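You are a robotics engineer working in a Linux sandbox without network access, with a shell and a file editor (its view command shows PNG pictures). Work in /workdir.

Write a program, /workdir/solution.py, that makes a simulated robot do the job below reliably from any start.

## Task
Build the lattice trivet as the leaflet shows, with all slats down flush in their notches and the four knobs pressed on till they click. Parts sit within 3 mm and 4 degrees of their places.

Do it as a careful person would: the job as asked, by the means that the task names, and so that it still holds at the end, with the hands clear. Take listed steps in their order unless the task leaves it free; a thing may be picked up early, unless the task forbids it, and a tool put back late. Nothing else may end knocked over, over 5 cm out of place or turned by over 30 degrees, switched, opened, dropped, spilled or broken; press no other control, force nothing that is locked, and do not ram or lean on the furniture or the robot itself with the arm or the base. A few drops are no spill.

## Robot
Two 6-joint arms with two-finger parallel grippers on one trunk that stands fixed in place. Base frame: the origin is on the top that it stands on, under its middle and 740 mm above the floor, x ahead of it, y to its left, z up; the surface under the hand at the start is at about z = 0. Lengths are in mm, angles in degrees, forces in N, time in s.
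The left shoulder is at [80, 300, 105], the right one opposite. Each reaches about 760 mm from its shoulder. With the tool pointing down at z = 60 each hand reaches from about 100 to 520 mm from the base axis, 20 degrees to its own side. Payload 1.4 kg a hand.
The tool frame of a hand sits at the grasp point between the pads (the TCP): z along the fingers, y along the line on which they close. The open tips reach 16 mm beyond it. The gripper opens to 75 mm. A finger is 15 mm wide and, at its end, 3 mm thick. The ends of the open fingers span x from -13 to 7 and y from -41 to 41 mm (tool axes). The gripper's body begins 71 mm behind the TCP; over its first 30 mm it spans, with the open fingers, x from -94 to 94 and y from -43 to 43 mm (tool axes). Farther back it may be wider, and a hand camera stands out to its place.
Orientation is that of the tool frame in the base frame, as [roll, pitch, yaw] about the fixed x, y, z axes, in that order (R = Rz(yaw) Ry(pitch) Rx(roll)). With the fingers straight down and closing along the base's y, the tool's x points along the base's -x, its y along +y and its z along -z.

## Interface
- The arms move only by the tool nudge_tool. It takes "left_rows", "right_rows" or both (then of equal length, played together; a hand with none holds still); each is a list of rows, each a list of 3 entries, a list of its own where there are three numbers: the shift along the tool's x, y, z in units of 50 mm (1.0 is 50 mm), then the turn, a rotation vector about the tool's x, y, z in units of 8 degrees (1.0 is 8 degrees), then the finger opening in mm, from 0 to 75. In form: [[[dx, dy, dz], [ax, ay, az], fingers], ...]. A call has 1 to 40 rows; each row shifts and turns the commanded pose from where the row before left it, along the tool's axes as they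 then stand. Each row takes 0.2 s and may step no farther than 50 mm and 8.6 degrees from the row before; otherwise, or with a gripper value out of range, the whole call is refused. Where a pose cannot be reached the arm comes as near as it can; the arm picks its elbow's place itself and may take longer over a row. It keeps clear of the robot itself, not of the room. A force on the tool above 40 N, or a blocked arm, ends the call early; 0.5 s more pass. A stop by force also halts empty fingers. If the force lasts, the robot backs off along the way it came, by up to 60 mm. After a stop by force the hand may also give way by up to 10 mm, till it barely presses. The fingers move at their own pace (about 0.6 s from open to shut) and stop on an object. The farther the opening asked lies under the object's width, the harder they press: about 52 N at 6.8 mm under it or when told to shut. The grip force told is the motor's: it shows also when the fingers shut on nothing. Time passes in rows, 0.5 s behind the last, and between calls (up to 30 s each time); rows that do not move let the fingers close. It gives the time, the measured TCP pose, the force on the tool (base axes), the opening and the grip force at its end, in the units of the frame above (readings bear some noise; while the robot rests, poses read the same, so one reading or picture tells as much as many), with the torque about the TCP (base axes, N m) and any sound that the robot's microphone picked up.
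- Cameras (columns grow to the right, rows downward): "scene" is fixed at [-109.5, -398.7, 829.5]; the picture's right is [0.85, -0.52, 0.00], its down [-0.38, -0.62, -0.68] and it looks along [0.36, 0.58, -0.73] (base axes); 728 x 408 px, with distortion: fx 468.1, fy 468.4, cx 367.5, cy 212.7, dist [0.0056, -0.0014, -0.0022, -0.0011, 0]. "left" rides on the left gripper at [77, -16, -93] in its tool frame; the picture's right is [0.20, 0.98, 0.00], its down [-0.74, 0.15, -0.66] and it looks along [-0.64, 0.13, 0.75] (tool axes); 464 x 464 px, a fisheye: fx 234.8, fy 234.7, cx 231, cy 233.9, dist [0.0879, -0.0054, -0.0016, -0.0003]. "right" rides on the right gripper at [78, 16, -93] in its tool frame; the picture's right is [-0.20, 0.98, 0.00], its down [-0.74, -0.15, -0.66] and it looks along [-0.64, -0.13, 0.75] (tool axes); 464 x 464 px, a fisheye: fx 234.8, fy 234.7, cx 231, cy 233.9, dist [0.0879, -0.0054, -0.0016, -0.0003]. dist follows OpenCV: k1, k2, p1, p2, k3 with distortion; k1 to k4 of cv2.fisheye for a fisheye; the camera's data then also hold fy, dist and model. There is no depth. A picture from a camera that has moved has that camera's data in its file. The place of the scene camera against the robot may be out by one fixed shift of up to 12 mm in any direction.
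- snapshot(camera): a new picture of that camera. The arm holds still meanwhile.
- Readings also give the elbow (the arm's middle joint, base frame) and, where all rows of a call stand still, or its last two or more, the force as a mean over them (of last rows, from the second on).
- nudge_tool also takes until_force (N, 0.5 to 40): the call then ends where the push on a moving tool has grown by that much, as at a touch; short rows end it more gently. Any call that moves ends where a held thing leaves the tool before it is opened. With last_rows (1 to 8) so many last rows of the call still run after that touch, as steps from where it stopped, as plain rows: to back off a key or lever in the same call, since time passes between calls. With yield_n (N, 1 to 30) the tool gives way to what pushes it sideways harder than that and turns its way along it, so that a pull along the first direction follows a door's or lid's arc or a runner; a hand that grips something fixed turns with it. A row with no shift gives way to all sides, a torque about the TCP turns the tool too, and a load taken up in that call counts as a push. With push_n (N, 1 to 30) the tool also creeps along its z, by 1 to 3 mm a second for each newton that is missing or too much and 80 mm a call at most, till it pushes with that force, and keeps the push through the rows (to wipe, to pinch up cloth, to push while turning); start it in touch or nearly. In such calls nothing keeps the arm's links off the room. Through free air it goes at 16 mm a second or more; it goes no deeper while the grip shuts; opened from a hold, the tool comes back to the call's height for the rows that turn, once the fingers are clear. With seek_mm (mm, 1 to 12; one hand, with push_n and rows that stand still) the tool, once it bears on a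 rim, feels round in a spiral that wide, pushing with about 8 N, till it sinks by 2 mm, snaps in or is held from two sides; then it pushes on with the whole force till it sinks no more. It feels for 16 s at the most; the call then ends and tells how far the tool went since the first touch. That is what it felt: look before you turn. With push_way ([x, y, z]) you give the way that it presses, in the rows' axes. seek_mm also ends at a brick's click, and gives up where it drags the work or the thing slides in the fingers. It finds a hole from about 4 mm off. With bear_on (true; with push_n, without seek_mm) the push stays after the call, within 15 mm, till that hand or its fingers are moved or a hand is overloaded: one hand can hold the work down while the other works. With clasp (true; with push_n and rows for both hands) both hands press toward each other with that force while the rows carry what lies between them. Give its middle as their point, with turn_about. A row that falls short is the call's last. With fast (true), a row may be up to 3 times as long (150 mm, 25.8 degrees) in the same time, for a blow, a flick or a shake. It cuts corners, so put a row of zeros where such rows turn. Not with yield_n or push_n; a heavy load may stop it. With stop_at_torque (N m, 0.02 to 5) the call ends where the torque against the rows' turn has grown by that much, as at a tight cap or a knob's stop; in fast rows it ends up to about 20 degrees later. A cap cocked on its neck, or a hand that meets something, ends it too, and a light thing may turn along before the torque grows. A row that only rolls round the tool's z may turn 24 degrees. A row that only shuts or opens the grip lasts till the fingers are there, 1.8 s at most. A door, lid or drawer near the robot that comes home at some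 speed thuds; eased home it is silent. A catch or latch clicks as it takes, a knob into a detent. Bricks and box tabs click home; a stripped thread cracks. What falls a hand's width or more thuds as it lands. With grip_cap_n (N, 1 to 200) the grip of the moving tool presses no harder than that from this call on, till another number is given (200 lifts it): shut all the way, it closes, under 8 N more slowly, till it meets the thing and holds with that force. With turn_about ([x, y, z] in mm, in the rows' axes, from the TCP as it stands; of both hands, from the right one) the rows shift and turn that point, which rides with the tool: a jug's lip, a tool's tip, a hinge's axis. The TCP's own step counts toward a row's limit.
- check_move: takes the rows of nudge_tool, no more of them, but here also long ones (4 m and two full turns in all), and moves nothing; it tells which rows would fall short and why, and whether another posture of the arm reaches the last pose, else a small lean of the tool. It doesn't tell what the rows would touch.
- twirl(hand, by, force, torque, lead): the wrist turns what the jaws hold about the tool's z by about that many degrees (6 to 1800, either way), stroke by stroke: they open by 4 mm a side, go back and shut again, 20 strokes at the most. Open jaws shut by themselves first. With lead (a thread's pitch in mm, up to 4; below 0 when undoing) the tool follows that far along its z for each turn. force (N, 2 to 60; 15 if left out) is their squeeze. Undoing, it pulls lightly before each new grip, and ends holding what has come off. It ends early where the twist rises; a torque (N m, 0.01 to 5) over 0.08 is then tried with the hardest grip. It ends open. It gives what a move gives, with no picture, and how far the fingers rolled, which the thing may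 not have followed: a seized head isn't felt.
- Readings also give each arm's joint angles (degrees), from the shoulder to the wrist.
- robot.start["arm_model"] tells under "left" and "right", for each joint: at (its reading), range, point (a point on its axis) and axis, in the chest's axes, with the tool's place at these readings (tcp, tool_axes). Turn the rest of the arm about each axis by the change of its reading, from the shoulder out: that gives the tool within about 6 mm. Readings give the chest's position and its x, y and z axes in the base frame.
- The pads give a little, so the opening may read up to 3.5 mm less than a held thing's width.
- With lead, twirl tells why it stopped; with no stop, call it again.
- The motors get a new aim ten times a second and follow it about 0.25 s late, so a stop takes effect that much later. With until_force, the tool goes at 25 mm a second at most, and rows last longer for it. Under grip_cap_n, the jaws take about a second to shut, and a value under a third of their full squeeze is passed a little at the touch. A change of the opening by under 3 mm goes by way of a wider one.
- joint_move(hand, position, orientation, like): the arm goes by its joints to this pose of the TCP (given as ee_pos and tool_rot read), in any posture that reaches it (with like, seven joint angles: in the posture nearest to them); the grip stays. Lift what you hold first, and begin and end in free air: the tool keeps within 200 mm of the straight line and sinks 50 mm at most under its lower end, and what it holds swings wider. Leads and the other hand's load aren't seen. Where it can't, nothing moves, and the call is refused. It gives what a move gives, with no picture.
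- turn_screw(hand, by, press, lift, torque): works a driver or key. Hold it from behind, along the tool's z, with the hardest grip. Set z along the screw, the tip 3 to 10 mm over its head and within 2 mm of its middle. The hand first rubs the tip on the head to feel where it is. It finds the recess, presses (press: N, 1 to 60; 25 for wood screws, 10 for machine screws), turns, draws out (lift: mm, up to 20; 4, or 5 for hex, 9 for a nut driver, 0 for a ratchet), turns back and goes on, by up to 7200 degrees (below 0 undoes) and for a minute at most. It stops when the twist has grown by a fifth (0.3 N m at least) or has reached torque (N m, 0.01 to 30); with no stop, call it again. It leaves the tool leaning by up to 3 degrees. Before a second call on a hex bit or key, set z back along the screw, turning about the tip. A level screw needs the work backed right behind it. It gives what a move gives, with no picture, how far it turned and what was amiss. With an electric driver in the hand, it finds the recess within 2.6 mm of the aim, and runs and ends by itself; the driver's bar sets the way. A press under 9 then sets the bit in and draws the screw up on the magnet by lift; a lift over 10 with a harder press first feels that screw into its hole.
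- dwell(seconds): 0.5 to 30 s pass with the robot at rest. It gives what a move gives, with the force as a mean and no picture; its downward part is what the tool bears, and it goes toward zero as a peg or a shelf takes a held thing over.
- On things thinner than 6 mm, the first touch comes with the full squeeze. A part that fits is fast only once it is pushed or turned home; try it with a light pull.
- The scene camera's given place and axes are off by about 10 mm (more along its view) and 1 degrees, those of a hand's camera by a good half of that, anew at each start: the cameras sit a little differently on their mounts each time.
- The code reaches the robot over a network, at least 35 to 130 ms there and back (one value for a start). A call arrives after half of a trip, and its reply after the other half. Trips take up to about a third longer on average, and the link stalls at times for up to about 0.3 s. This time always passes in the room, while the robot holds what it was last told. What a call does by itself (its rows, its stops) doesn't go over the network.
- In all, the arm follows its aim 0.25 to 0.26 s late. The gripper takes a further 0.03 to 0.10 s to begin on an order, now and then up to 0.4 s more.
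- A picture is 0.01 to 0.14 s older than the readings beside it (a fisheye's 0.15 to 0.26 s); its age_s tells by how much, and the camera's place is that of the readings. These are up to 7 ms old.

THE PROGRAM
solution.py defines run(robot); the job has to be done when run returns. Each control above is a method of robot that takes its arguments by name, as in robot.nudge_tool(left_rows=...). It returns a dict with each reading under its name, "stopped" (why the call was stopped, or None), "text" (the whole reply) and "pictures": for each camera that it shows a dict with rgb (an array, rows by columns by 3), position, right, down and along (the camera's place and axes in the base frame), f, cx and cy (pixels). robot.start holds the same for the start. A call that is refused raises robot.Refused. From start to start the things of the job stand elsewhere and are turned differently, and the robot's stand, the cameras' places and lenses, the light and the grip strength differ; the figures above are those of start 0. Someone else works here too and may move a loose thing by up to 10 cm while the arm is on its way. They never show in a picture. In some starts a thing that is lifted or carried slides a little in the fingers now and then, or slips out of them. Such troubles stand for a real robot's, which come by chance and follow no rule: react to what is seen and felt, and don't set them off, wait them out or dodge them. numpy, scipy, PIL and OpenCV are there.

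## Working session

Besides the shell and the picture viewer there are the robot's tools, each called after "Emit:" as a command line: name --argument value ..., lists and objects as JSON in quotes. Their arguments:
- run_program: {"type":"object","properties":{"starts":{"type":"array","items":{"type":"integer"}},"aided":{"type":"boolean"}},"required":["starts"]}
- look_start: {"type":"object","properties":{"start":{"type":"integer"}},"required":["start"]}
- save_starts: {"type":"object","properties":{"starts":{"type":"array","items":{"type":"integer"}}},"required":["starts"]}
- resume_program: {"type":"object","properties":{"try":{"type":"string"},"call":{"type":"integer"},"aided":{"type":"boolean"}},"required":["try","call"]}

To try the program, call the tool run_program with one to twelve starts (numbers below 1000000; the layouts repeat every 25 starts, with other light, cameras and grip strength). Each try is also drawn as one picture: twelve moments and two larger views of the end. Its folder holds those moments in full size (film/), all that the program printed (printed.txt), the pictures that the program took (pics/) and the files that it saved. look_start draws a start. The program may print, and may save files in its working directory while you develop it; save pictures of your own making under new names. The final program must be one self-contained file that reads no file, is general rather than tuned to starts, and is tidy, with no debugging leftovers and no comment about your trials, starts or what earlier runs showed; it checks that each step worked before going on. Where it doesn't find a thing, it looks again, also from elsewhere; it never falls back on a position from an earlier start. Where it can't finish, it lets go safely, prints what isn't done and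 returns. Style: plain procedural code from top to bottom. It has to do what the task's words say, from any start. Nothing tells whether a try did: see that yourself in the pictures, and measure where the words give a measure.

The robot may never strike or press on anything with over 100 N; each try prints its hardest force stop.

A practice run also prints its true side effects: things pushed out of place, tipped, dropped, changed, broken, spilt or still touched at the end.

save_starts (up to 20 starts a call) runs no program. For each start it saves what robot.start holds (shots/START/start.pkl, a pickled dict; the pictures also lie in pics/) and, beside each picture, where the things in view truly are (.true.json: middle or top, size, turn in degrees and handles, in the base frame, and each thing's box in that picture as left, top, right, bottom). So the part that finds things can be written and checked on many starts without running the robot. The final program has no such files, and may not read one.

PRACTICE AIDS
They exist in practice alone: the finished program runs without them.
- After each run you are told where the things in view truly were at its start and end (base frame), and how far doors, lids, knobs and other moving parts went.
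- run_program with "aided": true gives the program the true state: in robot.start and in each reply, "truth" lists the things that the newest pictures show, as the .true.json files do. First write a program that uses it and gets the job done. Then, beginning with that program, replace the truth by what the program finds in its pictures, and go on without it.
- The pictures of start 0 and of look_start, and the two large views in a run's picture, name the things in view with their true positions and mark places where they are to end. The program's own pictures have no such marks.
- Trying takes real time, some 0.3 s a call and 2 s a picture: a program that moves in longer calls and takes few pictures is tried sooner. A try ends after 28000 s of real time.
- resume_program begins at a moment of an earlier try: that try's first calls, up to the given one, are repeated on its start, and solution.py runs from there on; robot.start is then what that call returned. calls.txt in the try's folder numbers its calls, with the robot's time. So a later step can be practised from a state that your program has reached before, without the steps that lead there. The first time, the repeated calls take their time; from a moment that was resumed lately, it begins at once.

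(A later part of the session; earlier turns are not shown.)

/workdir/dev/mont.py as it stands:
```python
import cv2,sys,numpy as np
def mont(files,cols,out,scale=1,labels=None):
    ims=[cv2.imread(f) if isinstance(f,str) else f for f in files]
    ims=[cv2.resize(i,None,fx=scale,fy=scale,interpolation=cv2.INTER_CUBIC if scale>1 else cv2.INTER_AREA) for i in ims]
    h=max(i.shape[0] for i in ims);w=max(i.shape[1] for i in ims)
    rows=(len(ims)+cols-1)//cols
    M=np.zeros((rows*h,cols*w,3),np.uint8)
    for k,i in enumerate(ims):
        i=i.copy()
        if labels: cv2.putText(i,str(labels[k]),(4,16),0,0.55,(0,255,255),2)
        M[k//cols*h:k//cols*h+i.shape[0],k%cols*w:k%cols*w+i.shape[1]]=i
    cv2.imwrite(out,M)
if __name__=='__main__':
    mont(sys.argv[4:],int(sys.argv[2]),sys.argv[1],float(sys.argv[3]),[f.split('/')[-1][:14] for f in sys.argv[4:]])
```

Emit:
run_program --starts '[0,13,21,22,110,224,305,420]' --aided true

```text
start 0: the program crashed; ended at 33 s after 20 calls; force stops 0; side effects: none; picture: runs/011_start0/film.png
truly, at the start (base frame, mm): trivet frame middle [246.0, 233.0, 18.0], turned -95.0 degrees; long slat middle [111.0, 503.0, 10.0], turned -90.0 degrees; long slat middle [175.0, 542.0, 10.0], turned -104.0 degrees; long slat middle [259.0, 546.0, 10.0], turned -80.0 degrees; long slat middle [313.0, 512.0, 10.0], turned -90.0 degrees; short slat middle [238.0, -76.0, 10.0], turned -3.0 degrees; short slat middle [272.0, 66.0, 10.0], turned 6.0 degrees; short slat middle [272.0, 12.0, 10.0], turned -1.0 degrees; short slat middle [272.0, -138.0, 10.0], turned -4.0 degrees; short slat middle [258.0, -28.0, 10.0], turned -5.0 degrees; corner knob middle [435.0, 531.0, 11.0], turned 125.0 degrees;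 corner knob middle [434.0, 429.0, 11.0], turned 57.0 degrees; corner knob middle [359.0, 482.0, 11.0], turned 67.0 degrees; corner knob middle [349.0, 429.0, 11.0], turned 111.0 degrees; tall glass middle [618.0, -279.0, 75.0], turned -70.0 degrees; leaflet middle [548.0, 110.0, 133.0], turned -80.0 degrees
truly, at the end (base frame, mm): trivet frame middle [246.0, 233.0, 18.0], turned -95.0 degrees; long slat middle [111.0, 503.0, 10.0], turned -90.0 degrees; long slat middle [175.0, 542.0, 10.0], turned -104.0 degrees; long slat middle [259.0, 546.0, 10.0], turned -80.0 degrees; long slat middle [313.0, 512.0, 10.0], turned -90.0 degrees; short slat middle [238.0, -76.0, 10.0], turned -3.0 degrees; short slat middle [272.0, 66.0, 10.0], turned 6.0 degrees; short slat middle [272.0, 12.0, 10.0], turned -1.0 degrees; short slat middle [272.0, -138.0, 10.0], turned -4.0 degrees; short slat middle [258.0, -28.0, 10.0], turned -5.0 degrees; corner knob middle [435.0, 531.0, 11.0], turned 125.0 degrees; corner knob middle [434.0, 429.0, 11.0], turned 57.0 degrees; corner knob middle [359.0, 482.0, 11.0], turned 67.0 degrees; corner knob middle [349.0, 429.0, 11.0], turned 111.0 degrees; leaflet middle [548.0, 110.0, 133.0], turned -80.0 degrees; art brush middle [627.0, -261.0, 125.0], turned 25.0 degrees
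left [-0.56  0.6  -3.1   0.01  0.7  -0.02] [-0.1   0.45  0.28 -0.03  0.   -0.12]
left [-1.78  0.31 -3.4   0.68  0.77 -0.6 ] [ 0.1   0.56  0.25  0.09 -0.49 -0.5 ]
left [-2.53  0.93 -5.5   0.71  1.13  0.  ] [ 0.05  0.54  0.84 -0.07 -0.3   0.05]
left [-3.31  0.88 -5.5   0.44  1.22  0.3 ] [ 0.01  0.31  1.11 -0.12 -0.01  0.31]
left [-2.37  0.91 -2.3   0.44  0.38  0.4 ] [-0.03 -0.27  0.91 -0.34  0.5   0.37]
left [-1.22 -0.09  0.1   0.79  0.14  0.2 ] [ 0.2  -0.6   0.64 -0.44  0.7   0.4 ]
left [-1.38 -1.91  0.    0.58  0.43  0.  ] [ 0.19 -0.89  1.02 -0.53  0.6   0.19]
left [-2.51 -1.37 -1.1  -0.01  0.61 -0.1 ] [-0.16 -0.33  0.64 -0.41  0.6  -0.26]
right [ 0.49  0.42 -1.7  -0.15  0.69  0.3 ] [ 0.03  0.75 -0.42  0.37 -0.1  -0.27]
right [-1.89 -0.12 -0.7  -0.26  0.47  0.3 ] [ 0.18  0.15  0.06  0.29 -0.2  -0.12]
Traceback (most recent call last):
  File "solution.py", line 287, in run
    try: main(robot)
         ~~~~^^^^^^^
  File "solution.py", line 304, in main
    go(R,polar_pose(R,az,r,150))
    ~~^^^^^^^^^^^^^^^^^^^^^^^^^^
  File "solution.py", line 293, in go
    q,sp=solve(arm,T); assert sp>0,(T,q)
                              ^^^^
AssertionError: (array([[ -0.28,  -0.96,   0.  , 166.31],
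       [ -0.96,   0.28,   0.  ,  64.95],
       [ -0.  ,   0.  ,  -1.  , 150.  ],
       [  0.  ,   0.  ,   0.  ,   1.  ]]), array([73.77, 38.5 , 47.06, 94.44, 90.  ,  0.  ]))

start 13: the program crashed; ended at 32 s after 20 calls; force stops 0; side effects: none; picture: runs/011_start13/film.png
truly, at the start (base frame, mm): trivet frame middle [335.0, 194.0, 18.0], turned -127.0 degrees; long slat middle [457.0, 491.0, 10.0], turned -104.0 degrees; long slat middle [531.0, 416.0, 10.0], turned -135.0 degrees; long slat middle [549.0, 384.0, 10.0], turned -136.0 degrees; long slat middle [612.0, 381.0, 10.0], turned -139.0 degrees; short slat middle [103.0, 10.0, 10.0], turned -46.0 degrees; short slat middle [237.0, 53.0, 10.0], turned -43.0 degrees; short slat middle [223.0, 15.0, 10.0], turned -44.0 degrees; short slat middle [149.0, -149.0, 10.0], turned -73.0 degrees; short slat middle [190.0, -23.0, 10.0], turned -45.0 degrees; corner knob middle [728.0, 277.0, 11.0], turned 59.0 degrees; corner knob middle [642.0, 297.0, 11.0], turned 52.0 degrees; corner knob middle [646.0, 217.0, 11.0], turned 12.0 degrees; corner knob middle [546.0, 162.0, 11.0], turned 31.0 degrees; art brush middle [258.0, -416.0, 125.0], turned -20.0 degrees; art brush middle [261.0, -429.0, 126.0], turned -17.0 degrees
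truly, at the end (base frame, mm): trivet frame middle [335.0, 194.0, 18.0], turned -127.0 degrees; long slat middle [457.0, 491.0, 10.0], turned -104.0 degrees; long slat middle [531.0, 416.0, 10.0], turned -135.0 degrees; long slat middle [549.0, 384.0, 10.0], turned -136.0 degrees; long slat middle [612.0, 381.0, 10.0], turned -139.0 degrees; short slat middle [103.0, 10.0, 10.0], turned -46.0 degrees; short slat middle [237.0, 53.0, 10.0], turned -43.0 degrees; short slat middle [223.0, 15.0, 10.0], turned -44.0 degrees; short slat middle [149.0, -149.0, 10.0], turned -73.0 degrees; short slat middle [190.0, -23.0, 10.0], turned -45.0 degrees; corner knob middle [728.0, 277.0, 11.0], turned 59.0 degrees; corner knob middle [642.0, 297.0, 11.0], turned 52.0 degrees; corner knob middle [646.0, 217.0, 11.0], turned 12.0 degrees; corner knob middle [546.0, 162.0, 11.0], turned 31.0 degrees; leaflet middle [565.0, -66.0, 133.0], turned -133.0 degrees; tall glass middle [240.0, -422.0, 75.0], turned -115.0 degrees
left [-0.16  0.16 -2.    0.01  0.8  -0.08] [-0.02  0.66 -0.22  0.36  0.   -0.1 ]
left [-2.38  2.91  0.6  -0.2   0.56 -0.4 ] [-0.03 -0.79  0.83 -0.04 -0.6  -0.43]
left [-1.83  1.03 -1.    0.07  0.49 -0.4 ] [ 0.   -0.11  0.43  0.08 -0.3  -0.4 ]
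left [-0.71 -0.32 -1.9   0.3   0.53 -0.4 ] [ 0.2   0.39  0.06  0.15  0.1  -0.2 ]
left [ 1.13  1.51 -1.5   0.31  0.56  0.2 ] [-0.05  0.75 -0.49  0.25  0.4   0.15]
left [-1.02  1.91 -2.   -0.22  0.73  0.6 ] [-0.3   0.71 -0.3   0.29  0.3   0.3 ]
left [-1.08  0.39 -0.1  -0.21  0.61  0.4 ] [-0.    0.37 -0.37  0.4   0.5   0.4 ]
left [-0.61 -0.77  2.4   0.14  0.33  0.4 ] [-0.03 -0.27 -0.25  0.32  0.3   0.37]
right [-1.41 -5.38  2.1  -1.23 -0.13 -0.1 ] [-0.2  -0.39  0.06  0.63  1.2  -0.1 ]
right [ 1.21 -0.32  2.9  -0.03 -0.5  -0.4 ] [-0.05 -0.08 -0.61  0.4   0.4   0.35]
Traceback (most recent call last):
  File "solution.py", line 287, in run
    try: main(robot)
         ~~~~^^^^^^^
  File "solution.py", line 304, in main
    go(R,polar_pose(R,az,r,150))
    ~~^^^^^^^^^^^^^^^^^^^^^^^^^^
  File "solution.py", line 293, in go
    q,sp=solve(arm,T); assert sp>0,(T,q)
                              ^^^^
AssertionError: (array([[ -0.44,  -0.9 ,   0.  , 227.2 ],
       [ -0.9 ,   0.44,   0.  ,  41.24],
       [ -0.  ,   0.  ,  -1.  , 150.  ],
       [  0.  ,   0.  ,   0.  ,   1.  ]]), array([63.9 , 38.47, 47.11, 94.41, 90.  ,  0.  ]))

start 21: the program crashed; ended at 31 s after 20 calls; force stops 0; side effects: none; picture: runs/011_start21/film.png
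truly, at the start (base frame, mm): trivet frame middle [296.0, 124.0, 18.0], turned -92.0 degrees; long slat middle [149.0, 314.0, 10.0], turned -87.0 degrees; long slat middle [210.0, 448.0, 10.0], turned -98.0 degrees; long slat middle [271.0, 403.0, 10.0], turned -95.0 degrees; long slat middle [328.0, 397.0, 10.0], turned -91.0 degrees; short slat middle [253.0, -165.0, 10.0], turned 1.0 degrees; short slat middle [307.0, -34.0, 10.0], turned -4.0 degrees; short slat middle [291.0, -80.0, 10.0], turned 5.0 degrees; short slat middle [229.0, -236.0, 10.0], turned -22.0 degrees; short slat middle [244.0, -128.0, 10.0], turned -1.0 degrees; corner knob middle [415.0, 478.0, 11.0], turned 115.0 degrees; corner knob middle [399.0, 416.0, 11.0], turned 78.0 degrees; corner knob middle [401.0, 342.0, 11.0], turned 77.0 degrees; corner knob middle [394.0, 295.0, 11.0], turned 77.0 degrees; leaflet middle [540.0, 188.0, 133.0], turned -89.0 degrees; art brush middle [627.0, -361.0, 125.0], turned 25.0 degrees
truly, at the end (base frame, mm): trivet frame middle [296.0, 124.0, 18.0], turned -92.0 degrees; long slat middle [149.0, 314.0, 10.0], turned -87.0 degrees; long slat middle [210.0, 448.0, 10.0], turned -98.0 degrees; long slat middle [271.0, 403.0, 10.0], turned -95.0 degrees; long slat middle [328.0, 397.0, 10.0], turned -91.0 degrees; short slat middle [253.0, -165.0, 10.0], turned 1.0 degrees; short slat middle [307.0, -34.0, 10.0], turned -4.0 degrees; short slat middle [291.0, -80.0, 10.0], turned 5.0 degrees; short slat middle [229.0, -236.0, 10.0], turned -22.0 degrees; short slat middle [244.0, -128.0, 10.0], turned -1.0 degrees; corner knob middle [415.0, 478.0, 11.0], turned 115.0 degrees; corner knob middle [399.0, 416.0, 11.0], turned 78.0 degrees; corner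 knob middle [401.0, 342.0, 11.0], turned 77.0 degrees; corner knob middle [394.0, 295.0, 11.0], turned 77.0 degrees; leaflet middle [540.0, 188.0, 133.0], turned -89.0 degrees
left [-1.56 -0.54 -1.8   0.01  0.6  -0.18] [ 0.12  0.16  0.32  0.12  0.   -0.06]
left [-3.98  3.71  0.8  -0.16  0.15 -0.4 ] [ 0.39 -1.17  1.23 -0.16 -0.2  -0.01]
left [-1.83  1.93 -1.5   0.35  0.21 -0.3 ] [ 0.08 -0.27  0.74 -0.08  0.1  -0.22]
left [-0.31  1.08 -1.8   0.55  0.33 -0.3 ] [ 0.09  0.27  0.17  0.06  0.4  -0.21]
left [ 1.73  2.71 -1.7   0.42  0.48  0.2 ] [-0.19  0.83 -0.57  0.14  0.5   0.01]
left [ 0.08  3.11 -2.8  -0.15  0.79  0.4 ] [-0.26  1.06 -0.55  0.19  0.4   0.14]
left [-1.08  1.09 -1.7  -0.36  0.77  0.5 ] [-0.01  0.67 -0.34  0.27  0.59  0.49]
left [-1.01 -0.37  0.4  -0.23  0.16  0.4 ] [-0.14  0.16 -0.25  0.29  0.2   0.26]
right [-0.61 -0.88 -3.5  -0.38  1.03  0.3 ] [-0.06  0.75  0.08  0.28  0.01 -0.36]
right [-0.79  0.28 -2.1  -0.42  0.74  0.3 ] [ 0.03  0.63 -0.16  0.33 -0.3  -0.27]
Traceback (most recent call last):
  File "solution.py", line 287, in run
    try: main(robot)
         ~~~~^^^^^^^
  File "solution.py", line 304, in main
    go(R,polar_pose(R,az,r,150))
    ~~^^^^^^^^^^^^^^^^^^^^^^^^^^
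  File "solution.py", line 293, in go
    q,sp=solve(arm,T); assert sp>0,(T,q)
                              ^^^^
AssertionError: (array([[ -0.44,  -0.9 ,   0.  , 227.18],
       [ -0.9 ,   0.44,   0.  ,  41.25],
       [ -0.  ,   0.  ,  -1.  , 150.  ],
       [  0.  ,   0.  ,   0.  ,   1.  ]]), array([63.9 , 38.53, 47.01, 94.47, 90.  , -0.  ]))

start 22: the program crashed; ended at 37 s after 20 calls; force stops 0; side effects: none; picture: runs/011_start22/film.png
truly, at the start (base frame, mm): trivet frame middle [343.0, 202.0, 18.0], turned -131.0 degrees; long slat middle [380.0, 481.0, 10.0], turned -118.0 degrees; long slat middle [527.0, 424.0, 10.0], turned -137.0 degrees; long slat middle [485.0, 455.0, 10.0], turned -137.0 degrees; long slat middle [575.0, 408.0, 10.0], turned -129.0 degrees; short slat middle [147.0, -14.0, 10.0], turned -48.0 degrees; short slat middle [210.0, 93.0, 10.0], turned -48.0 degrees; short slat middle [234.0, 10.0, 10.0], turned -43.0 degrees; short slat middle [132.0, -89.0, 10.0], turned -63.0 degrees; short slat middle [185.0, 6.0, 10.0], turned -49.0 degrees; corner knob middle [713.0, 313.0, 11.0], turned 57.0 degrees; corner knob middle [504.0, 268.0, 11.0], turned 55.0 degrees; corner knob middle [581.0, 308.0, 11.0], turned 8.0 degrees; corner knob middle [542.0, 239.0, 11.0], turned 31.0 degrees; art brush middle [258.0, -416.0, 125.0], turned -20.0 degrees; tall glass middle [240.0, -422.0, 75.0], turned -115.0 degrees
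truly, at the end (base frame, mm): trivet frame middle [343.0, 202.0, 18.0], turned -131.0 degrees; long slat middle [380.0, 481.0, 10.0], turned -118.0 degrees; long slat middle [527.0, 424.0, 10.0], turned -137.0 degrees; long slat middle [485.0, 455.0, 10.0], turned -137.0 degrees; long slat middle [575.0, 408.0, 10.0], turned -129.0 degrees; short slat middle [147.0, -14.0, 10.0], turned -48.0 degrees; short slat middle [210.0, 93.0, 10.0], turned -48.0 degrees; short slat middle [234.0, 10.0, 10.0], turned -43.0 degrees; short slat middle [132.0, -89.0, 10.0], turned -63.0 degrees; short slat middle [185.0, 6.0, 10.0], turned -49.0 degrees; corner knob middle [713.0, 313.0, 11.0], turned 57.0 degrees; corner knob middle [504.0, 268.0, 11.0], turned 55.0 degrees; corner knob middle [581.0, 308.0, 11.0], turned 8.0 degrees; corner knob middle [542.0, 239.0, 11.0], turned 31.0 degrees; leaflet middle [557.0, 69.0, 133.0], turned -134.0 degrees; tall glass middle [240.0, -422.0, 75.0], turned -115.0 degrees
left [-0.31 -0.24 -3.3  -0.67  0.48 -0.2 ] [ 0.09  0.59  0.16  0.04  0.2  -0.11]
left [-1.68 -1.99 -1.9  -0.02  0.63  0.5 ] [ 0.02  0.43 -0.06 -0.18 -0.6   0.52]
left [-2.03  0.73 -4.2   0.21  0.78  0.3 ] [-0.08  0.11  0.95 -0.36 -0.4   0.22]
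left [-1.71 -0.22 -3.5   0.33  0.31 -0.4 ] [ 0.3  -0.06  0.94 -0.48  0.2  -0.1 ]
left [-2.17  2.01 -3.    0.72  0.53 -0.4 ] [ 0.05 -0.11  0.89 -0.39  0.8  -0.35]
left [-1.22  2.91 -1.4   0.61  0.51 -0.4 ] [-0.07  0.17  0.11 -0.29  0.8  -0.47]
left [-1.88  3.49 -0.3   0.24  0.66 -0.3 ] [-0.12  0.59 -0.66  0.06  0.7  -0.42]
left [-3.01  1.23 -1.3  -0.69  0.49 -0.4 ] [-0.12  0.92 -0.74  0.41  0.61 -0.52]
right [-0.61 -0.48 -2.7  -0.27  0.75  0.1 ] [-0.03  0.52  0.12  0.16  0.   -0.13]
right [-2.19 -0.22 -1.5  -0.14  0.77  0.3 ] [ 0.06  0.17  0.25  0.19 -0.5  -0.24]
Traceback (most recent call last):
  File "solution.py", line 287, in run
    try: main(robot)
         ~~~~^^^^^^^
  File "solution.py", line 304, in main
    go(R,polar_pose(R,az,r,150))
    ~~^^^^^^^^^^^^^^^^^^^^^^^^^^
  File "solution.py", line 293, in go
    q,sp=solve(arm,T); assert sp>0,(T,q)
                              ^^^^
AssertionError: (array([[ -0.44,  -0.9 ,   0.  , 229.03],
       [ -0.9 ,   0.44,   0.  ,  40.34],
       [ -0.  ,   0.  ,  -1.  , 150.  ],
       [  0.  ,   0.  ,   0.  ,   1.  ]]), array([63.59, 38.51, 47.07, 94.42, 90.  ,  0.  ]))

start 110: the program crashed; ended at 37 s after 20 calls; force stops 0; side effects: none; picture: runs/011_start110/film.png
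truly, at the start (base frame, mm): trivet frame middle [235.0, 132.0, 18.0], turned -80.0 degrees; long slat middle [151.0, 432.0, 10.0], turned -91.0 degrees; long slat middle [217.0, 448.0, 10.0], turned -84.0 degrees; long slat middle [264.0, 429.0, 10.0], turned -87.0 degrees; long slat middle [307.0, 441.0, 10.0], turned -93.0 degrees; short slat middle [385.0, -178.0, 10.0], turned -3.0 degrees; short slat middle [225.0, -37.0, 10.0], turned -3.0 degrees; short slat middle [265.0, -79.0, 10.0], turned 3.0 degrees; short slat middle [300.0, -224.0, 10.0], turned 0.0 degrees; short slat middle [309.0, -125.0, 10.0], turned -2.0 degrees; corner knob middle [352.0, 495.0, 11.0], turned 119.0 degrees; corner knob middle [355.0, 410.0, 11.0], turned 106.0 degrees; corner knob middle [363.0, 355.0, 11.0], turned 90.0 degrees; corner knob middle [351.0, 313.0, 11.0], turned 87.0 degrees; art brush middle [627.0, -361.0, 125.0], turned 25.0 degrees; tall glass middle [618.0, -379.0, 75.0], turned -70.0 degrees
truly, at the end (base frame, mm): trivet frame middle [235.0, 132.0, 18.0], turned -80.0 degrees; long slat middle [151.0, 432.0, 10.0], turned -91.0 degrees; long slat middle [217.0, 448.0, 10.0], turned -84.0 degrees; long slat middle [264.0, 429.0, 10.0], turned -87.0 degrees; long slat middle [307.0, 441.0, 10.0], turned -93.0 degrees; short slat middle [385.0, -178.0, 10.0], turned -3.0 degrees; short slat middle [225.0, -37.0, 10.0], turned -3.0 degrees; short slat middle [265.0, -79.0, 10.0], turned 3.0 degrees; short slat middle [300.0, -224.0, 10.0], turned 0.0 degrees; short slat middle [309.0, -125.0, 10.0], turned -2.0 degrees; leaflet middle [534.0, 200.0, 133.0], turned -78.0 degrees
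left [ 0.28  0.08 -3.1  -0.67  0.48  0.06] [ 0.13  0.72 -0.03  0.12  0.2   0.19]
left [ 1.02 -3.09 -1.    0.17  0.7  -0.4 ] [-0.23  1.1  -1.06  0.37 -0.6  -0.63]
left [ 1.67 -1.77 -2.4   0.28  0.71 -0.3 ] [-0.1   1.16 -0.76  0.31 -0.3  -0.4 ]
left [ 1.59  0.08 -3.6   0.21  0.88  0.1 ] [-0.17  1.09 -0.37  0.18 -0.1  -0.07]
left [-0.17  1.71 -4.1   0.12  1.04  0.4 ] [-0.2   0.87  0.04  0.09  0.3   0.2 ]
left [-1.72 -1.39 -3.9  -0.2   1.01  0.1 ] [ 0.23  0.25  0.75 -0.1   0.49  0.33]
left [-2.18 -2.61 -2.   -0.36  0.77  0.3 ] [ 0.06 -0.21  0.83 -0.01  0.6   0.36]
left [ 0.39 -3.07  0.2  -0.22  0.67 -0.2 ] [ 0.36 -0.61  0.72 -0.01  0.7   0.16]
right [-0.21  0.12 -2.4  -0.37  0.72  0.1 ] [ 0.1   0.66 -0.12  0.26  0.1  -0.  ]
right [-1.69  1.48 -2.3  -0.35  0.82 -0.3 ] [ 0.15  0.7  -0.2   0.29 -0.41  0.45]
Traceback (most recent call last):
  File "solution.py", line 287, in run
    try: main(robot)
         ~~~~^^^^^^^
  File "solution.py", line 304, in main
    go(R,polar_pose(R,az,r,150))
    ~~^^^^^^^^^^^^^^^^^^^^^^^^^^
  File "solution.py", line 293, in go
    q,sp=solve(arm,T); assert sp>0,(T,q)
                              ^^^^
AssertionError: (array([[ -0.33,  -0.95,   0.  , 184.13],
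       [ -0.95,   0.33,   0.  ,  59.45],
       [ -0.  ,   0.  ,  -1.  , 150.  ],
       [  0.  ,   0.  ,   0.  ,   1.  ]]), array([70.94, 38.49, 47.09, 94.41, 90.  ,  0.  ]))

start 224: the program crashed; ended at 39 s after 20 calls; force stops 0; side effects: tv leaflet is still touched; picture: runs/011_start224/film.png
truly, at the start (base frame, mm): trivet frame middle [372.0, 172.0, 18.0], turned -136.0 degrees; long slat middle [347.0, 410.0, 10.0], turned -121.0 degrees; long slat middle [525.0, 469.0, 10.0], turned -126.0 degrees; long slat middle [552.0, 400.0, 10.0], turned -129.0 degrees; long slat middle [609.0, 373.0, 10.0], turned -137.0 degrees; short slat middle [144.0, -40.0, 10.0], turned -45.0 degrees; short slat middle [262.0, 55.0, 10.0], turned -40.0 degrees; short slat middle [184.0, 62.0, 10.0], turned -48.0 degrees; short slat middle [117.0, -126.0, 10.0], turned -14.0 degrees; short slat middle [191.0, -36.0, 10.0], turned -47.0 degrees; corner knob middle [729.0, 310.0, 11.0], turned 6.0 degrees; corner knob middle [660.0, 270.0, 11.0], turned 28.0 degrees; corner knob middle [608.0, 316.0, 11.0], turned 39.0 degrees; corner knob middle [549.0, 254.0, 11.0], turned 29.0 degrees; art brush middle [258.0, -416.0, 125.0], turned -20.0 degrees; art brush middle [261.0, -429.0, 126.0], turned -17.0 degrees
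truly, at the end (base frame, mm): trivet frame middle [371.0, 175.0, 18.0], turned -137.0 degrees; long slat middle [347.0, 410.0, 10.0], turned -121.0 degrees; long slat middle [525.0, 469.0, 10.0], turned -126.0 degrees; long slat middle [552.0, 400.0, 10.0], turned -129.0 degrees; long slat middle [609.0, 373.0, 10.0], turned -137.0 degrees; short slat middle [144.0, -40.0, 10.0], turned -45.0 degrees; short slat middle [252.0, 67.0, 10.0], turned -36.0 degrees; short slat middle [184.0, 62.0, 10.0], turned -48.0 degrees; short slat middle [117.0, -126.0, 10.0], turned -14.0 degrees; short slat middle [191.0, -36.0, 10.0], turned -47.0 degrees; corner knob middle [729.0, 310.0, 11.0], turned 6.0 degrees; corner knob middle [660.0, 270.0, 11.0], turned 28.0 degrees; corner knob middle [608.0, 316.0, 11.0], turned 39.0 degrees; corner knob middle [549.0, 254.0, 11.0], turned 29.0 degrees; leaflet middle [495.0, 68.0, 158.0], turned -145.0 degrees; art brush middle [258.0, -416.0, 125.0], turned -20.0 degrees
left [-0.4  -1.34  0.1   0.13 -0.18  0.02] [-0.01 -0.5   0.55 -0.26 -0.1   0.01]
left [ 0.22 -3.59  1.2  -0.7   0.17  0.4 ] [-0.08  0.25 -0.69 -0.17 -0.4   0.32]
left [ 1.17  0.23 -0.6  -0.35  0.07  0.3 ] [-0.36 -0.05  0.16 -0.31 -0.3  -0.06]
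left [ 0.89  1.98 -1.5  -0.07 -0.19 -0.1 ] [-0.36 -0.19  0.54 -0.55 -0.   -0.46]
left [ 0.43  1.21 -1.5   0.31 -0.05 -0.6 ] [ 0.04  0.01  0.31 -0.43  0.3  -0.56]
left [ 1.98  3.21 -0.9   0.51  0.17 -0.6 ] [ 0.12  0.6  -0.57 -0.23  0.5  -0.48]
left [-0.58  2.39 -3.4  -0.39  0.68 -0.6 ] [ 0.1   0.95 -0.29 -0.06  0.51 -0.5 ]
left [-1.81  0.23 -3.6  -1.05  0.22 -0.3 ] [-0.06  0.97 -0.2   0.23  0.41 -0.36]
right [-1.91 -1.28  1.8  -0.32 -0.01  0.  ] [ 0.06 -0.37  0.06  0.41  0.3   0.06]
right [-2.2  -4.22  0.8  -0.35 -0.1   0.  ] [-0.03 -0.85  0.89  0.16  0.3  -0.03]
Traceback (most recent call last):
  File "solution.py", line 287, in run
    try: main(robot)
         ~~~~^^^^^^^
  File "solution.py", line 304, in main
    go(R,polar_pose(R,az,r,150))
    ~~^^^^^^^^^^^^^^^^^^^^^^^^^^
  File "solution.py", line 293, in go
    q,sp=solve(arm,T); assert sp>0,(T,q)
                              ^^^^
AssertionError: (array([[ -0.51,  -0.86,   0.  , 252.7 ],
       [ -0.86,   0.51,   0.  ,  27.62],
       [ -0.  ,   0.  ,  -1.  , 150.  ],
       [  0.  ,   0.  ,   0.  ,   1.  ]]), array([59.53, 38.47, 47.24, 94.3 , 90.  , -0.01]))

start 305: the program crashed; ended at 38 s after 20 calls; force stops 0; side effects: none; picture: runs/011_start305/film.png
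truly, at the start (base frame, mm): trivet frame middle [283.0, 131.0, 18.0], turned -81.0 degrees; long slat middle [146.0, 410.0, 10.0], turned -96.0 degrees; long slat middle [196.0, 429.0, 10.0], turned -86.0 degrees; long slat middle [270.0, 439.0, 10.0], turned -96.0 degrees; long slat middle [328.0, 423.0, 10.0], turned -89.0 degrees; short slat middle [269.0, -165.0, 10.0], turned 0.0 degrees; short slat middle [252.0, -40.0, 10.0], turned -5.0 degrees; short slat middle [270.0, -86.0, 10.0], turned 2.0 degrees; short slat middle [350.0, -249.0, 10.0], turned 1.0 degrees; short slat middle [230.0, -127.0, 10.0], turned 1.0 degrees; corner knob middle [469.0, 444.0, 11.0], turned 99.0 degrees; corner knob middle [431.0, 409.0, 11.0], turned 92.0 degrees; corner knob middle [366.0, 367.0, 11.0], turned 76.0 degrees; corner knob middle [366.0, 304.0, 11.0], turned 98.0 degrees; art brush middle [627.0, -361.0, 125.0], turned 25.0 degrees; tall glass middle [618.0, -379.0, 75.0], turned -70.0 degrees
truly, at the end (base frame, mm): trivet frame middle [283.0, 131.0, 18.0], turned -81.0 degrees; long slat middle [146.0, 410.0, 10.0], turned -96.0 degrees; long slat middle [196.0, 429.0, 10.0], turned -86.0 degrees; long slat middle [270.0, 439.0, 10.0], turned -96.0 degrees; long slat middle [328.0, 423.0, 10.0], turned -89.0 degrees; short slat middle [269.0, -165.0, 10.0], turned 0.0 degrees; short slat middle [252.0, -40.0, 10.0], turned -5.0 degrees; short slat middle [270.0, -86.0, 10.0], turned 2.0 degrees; short slat middle [350.0, -249.0, 10.0], turned 1.0 degrees; short slat middle [230.0, -127.0, 10.0], turned 1.0 degrees; corner knob middle [469.0, 444.0, 11.0], turned 99.0 degrees; corner knob middle [431.0, 409.0, 11.0], turned 92.0 degrees; corner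 knob middle [366.0, 367.0, 11.0], turned 76.0 degrees; corner knob middle [366.0, 304.0, 11.0], turned 98.0 degrees; leaflet middle [540.0, 119.0, 133.0], turned -92.0 degrees
left [-0.66 -0.37 -2.7  -0.41  0.59  0.01] [ 0.12  0.36  0.28 -0.04  0.4   0.13]
left [-2.58 -0.59 -3.9   0.64  0.87  0.3 ] [ 0.11  0.67  0.22 -0.   -0.61  0.41]
left [-3.13  2.03 -3.8   0.28  0.99  0.2 ] [-0.15 -0.08  1.13 -0.15 -0.5   0.05]
left [-3.01  1.88 -2.4   0.01  0.32 -0.3 ] [-0.14 -0.57  1.3  -0.43 -0.1  -0.44]
left [-4.07  0.81 -2.3   0.24  0.35 -0.5 ] [-0.04 -0.66  1.39 -0.43  0.3  -0.54]
left [-1.92  0.51 -1.    0.54  0.45 -0.4 ] [ 0.12 -0.29  0.59 -0.3   0.7  -0.28]
left [-2.28  3.59 -0.    0.3   0.53 -0.4 ] [-0.23  0.49 -0.63  0.03  0.6  -0.63]
left [-3.01  1.73 -2.8  -1.01  0.54 -0.51] [-0.04  1.28 -0.78  0.4   0.71 -0.54]
right [-2.01 -0.88 -0.5  -0.15  0.69  0.4 ] [-0.02  0.14  0.06  0.49 -0.09 -0.42]
right [-3.79 -1.82  0.6   0.08  0.72  0.4 ] [ 0.05 -0.48  0.53  0.36 -0.6  -0.35]
Traceback (most recent call last):
  File "solution.py", line 287, in run
    try: main(robot)
         ~~~~^^^^^^^
  File "solution.py", line 304, in main
    go(R,polar_pose(R,az,r,150))
    ~~^^^^^^^^^^^^^^^^^^^^^^^^^^
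  File "solution.py", line 293, in go
    q,sp=solve(arm,T); assert sp>0,(T,q)
                              ^^^^
AssertionError: (array([[ -0.41,  -0.91,   0.  , 216.72],
       [ -0.91,   0.41,   0.  ,  46.18],
       [ -0.  ,   0.  ,  -1.  , 150.  ],
       [  0.  ,   0.  ,   0.  ,   1.  ]]), array([65.64, 38.54, 46.97, 94.49, 90.  , -0.  ]))

start 420: the program crashed; ended at 32 s after 20 calls; force stops 0; side effects: tv leaflet is still touched; picture: runs/011_start420/film.png
truly, at the start (base frame, mm): trivet frame middle [387.0, 161.0, 18.0], turned -135.0 degrees; long slat middle [325.0, 434.0, 10.0], turned -107.0 degrees; long slat middle [411.0, 380.0, 10.0], turned -138.0 degrees; long slat middle [527.0, 420.0, 10.0], turned -135.0 degrees; long slat middle [670.0, 280.0, 10.0], turned -135.0 degrees; short slat middle [123.0, -7.0, 10.0], turned -53.0 degrees; short slat middle [159.0, 140.0, 10.0], turned -47.0 degrees; short slat middle [228.0, 15.0, 10.0], turned -49.0 degrees; short slat middle [160.0, -129.0, 10.0], turned -43.0 degrees; short slat middle [179.0, -2.0, 10.0], turned -45.0 degrees; corner knob middle [716.0, 241.0, 11.0], turned 58.0 degrees; corner knob middle [643.0, 168.0, 11.0], turned 66.0 degrees; corner knob middle [601.0, 145.0, 11.0], turned 51.0 degrees; corner knob middle [568.0, 278.0, 11.0], turned 56.0 degrees; art brush middle [258.0, -416.0, 125.0], turned -20.0 degrees; art brush middle [261.0, -429.0, 126.0], turned -17.0 degrees
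truly, at the end (base frame, mm): trivet frame middle [384.0, 166.0, 18.0], turned -137.0 degrees; long slat middle [325.0, 434.0, 10.0], turned -107.0 degrees; long slat middle [411.0, 380.0, 10.0], turned -138.0 degrees; long slat middle [527.0, 420.0, 10.0], turned -135.0 degrees; long slat middle [662.0, 290.0, 10.0], turned -141.0 degrees; short slat middle [123.0, -7.0, 10.0], turned -53.0 degrees; short slat middle [159.0, 140.0, 10.0], turned -47.0 degrees; short slat middle [226.0, 17.0, 10.0], turned -49.0 degrees; short slat middle [160.0, -129.0, 10.0], turned -43.0 degrees; short slat middle [179.0, -2.0, 10.0], turned -45.0 degrees; corner knob middle [716.0, 241.0, 11.0], turned 58.0 degrees; corner knob middle [568.0, 278.0, 11.0], turned 56.0 degrees; leaflet middle [467.0, 60.0, 160.0], turned -137.0 degrees; art brush middle [258.0, -416.0, 125.0], turned -20.0 degrees; art brush middle [261.0, -429.0, 126.0], turned -17.0 degrees; tall glass middle [240.0, -422.0, 75.0], turned -115.0 degrees
left [-1.86  0.5  -1.9  -0.09  0.7  -0.11] [-0.12  0.18  0.33  0.18 -0.1  -0.23]
left [-2.68  1.61  1.3  -0.11  0.6  -0.2 ] [ 0.07 -0.43  0.25  0.28 -0.6  -0.13]
left [-1.83  1.23 -0.5  -0.07  0.5  -0.1 ] [-0.12 -0.22  0.44  0.08 -0.4  -0.22]
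left [-1.71  0.68 -1.6   0.11  0.6  -0.2 ] [-0.03  0.1   0.35  0.15 -0.1  -0.23]
left [-0.97  1.61 -1.6   0.21  0.54 -0.  ] [-0.15  0.28  0.12  0.11  0.3  -0.15]
left [-0.92  2.71 -1.1   0.33  0.54  0.2 ] [-0.19  0.4  -0.2   0.01  0.6   0.01]
left [-0.88  2.09 -0.2   0.2   0.56  0.1 ] [ 0.02  0.38 -0.42  0.04  0.6   0.12]
left [-2.11  0.83  0.9  -0.01  0.61  0.4 ] [-0.09  0.2  -0.47  0.17  0.6   0.31]
right [ 17.89 -10.28  22.1   -1.23  -7.87  -1.03] [-0.9  -2.77 -2.47 -1.76  3.79 -0.1 ]
right [ 8.21 -1.22  6.7   0.17 -3.32 -1.65] [-0.2  -0.93 -0.73 -0.59  2.46  1.4 ]
Traceback (most recent call last):
  File "solution.py", line 287, in run
    try: main(robot)
         ~~~~^^^^^^^
  File "solution.py", line 304, in main
    go(R,polar_pose(R,az,r,150))
    ~~^^^^^^^^^^^^^^^^^^^^^^^^^^
  File "solution.py", line 293, in go
    q,sp=solve(arm,T); assert sp>0,(T,q)
                              ^^^^
AssertionError: (array([[ -0.54,  -0.84,   0.  , 263.28],
       [ -0.84,   0.54,   0.  ,  21.  ],
       [ -0.  ,   0.  ,  -1.  , 150.  ],
       [  0.  ,   0.  ,   0.  ,   1.  ]]), array([57.64, 38.45, 47.23, 94.31, 90.  , -0.  ]))
```

```bash
cd /workdir; ls runs; cat runs/011_start0/printed.txt
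```

```text
002_start1
004_start0
005_start0
006_start0
007_start0
008_start0
008_start22
008_start5
009_start0
010_start0
011_start0
011_start110
011_start13
011_start21
011_start22
011_start224
011_start305
011_start420
left [-0.56  0.6  -3.1   0.01  0.7  -0.02] [-0.1   0.45  0.28 -0.03  0.   -0.12]
left [-1.78  0.31 -3.4   0.68  0.77 -0.6 ] [ 0.1   0.56  0.25  0.09 -0.49 -0.5 ]
left [-2.53  0.93 -5.5   0.71  1.13  0.  ] [ 0.05  0.54  0.84 -0.07 -0.3   0.05]
left [-3.31  0.88 -5.5   0.44  1.22  0.3 ] [ 0.01  0.31  1.11 -0.12 -0.01  0.31]
left [-2.37  0.91 -2.3   0.44  0.38  0.4 ] [-0.03 -0.27  0.91 -0.34  0.5   0.37]
left [-1.22 -0.09  0.1   0.79  0.14  0.2 ] [ 0.2  -0.6   0.64 -0.44  0.7   0.4 ]
left [-1.38 -1.91  0.    0.58  0.43  0.  ] [ 0.19 -0.89  1.02 -0.53  0.6   0.19]
left [-2.51 -1.37 -1.1  -0.01  0.61 -0.1 ] [-0.16 -0.33  0.64 -0.41  0.6  -0.26]
right [ 0.49  0.42 -1.7  -0.15  0.69  0.3 ] [ 0.03  0.75 -0.42  0.37 -0.1  -0.27]
right [-1.89 -0.12 -0.7  -0.26  0.47  0.3 ] [ 0.18  0.15  0.06  0.29 -0.2  -0.12]
Traceback (most recent call last):
  File "solution.py", line 287, in run
    try: main(robot)
         ~~~~^^^^^^^
  File "solution.py", line 304, in main
    go(R,polar_pose(R,az,r,150))
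    ~~^^^^^^^^^^^^^^^^^^^^^^^^^^
  File "solution.py", line 293, in go
    q,sp=solve(arm,T); assert sp>0,(T,q)
                              ^^^^
AssertionError: (array([[ -0.28,  -0.96,   0.  , 166.31],
       [ -0.96,   0.28,   0.  ,  64.95],
       [ -0.  ,   0.  ,  -1.  , 150.  ],
       [  0.  ,   0.  ,   0.  ,   1.  ]]), array([73.77, 38.5 , 47.06, 94.44, 90.  ,  0.  ]))
```

```bash
cd /workdir; ls runs/011_start420/film; python3 dev/mont.py dev/a.png 2 1.0 runs/011_start420/pics/000_scene.png runs/011_start224/pics/000_scene.png runs/011_start13/pics/000_scene.png $(ls runs/011_start420/film/* | tail -3)
```

```text
00_0s.png
01_7s.png
02_7s.png
03_13s.png
04_20s.png
05_20s.png
06_26s.png
07_26s.png
08_26s.png
09_32s.png
10_32s.png
11_32s.png
```

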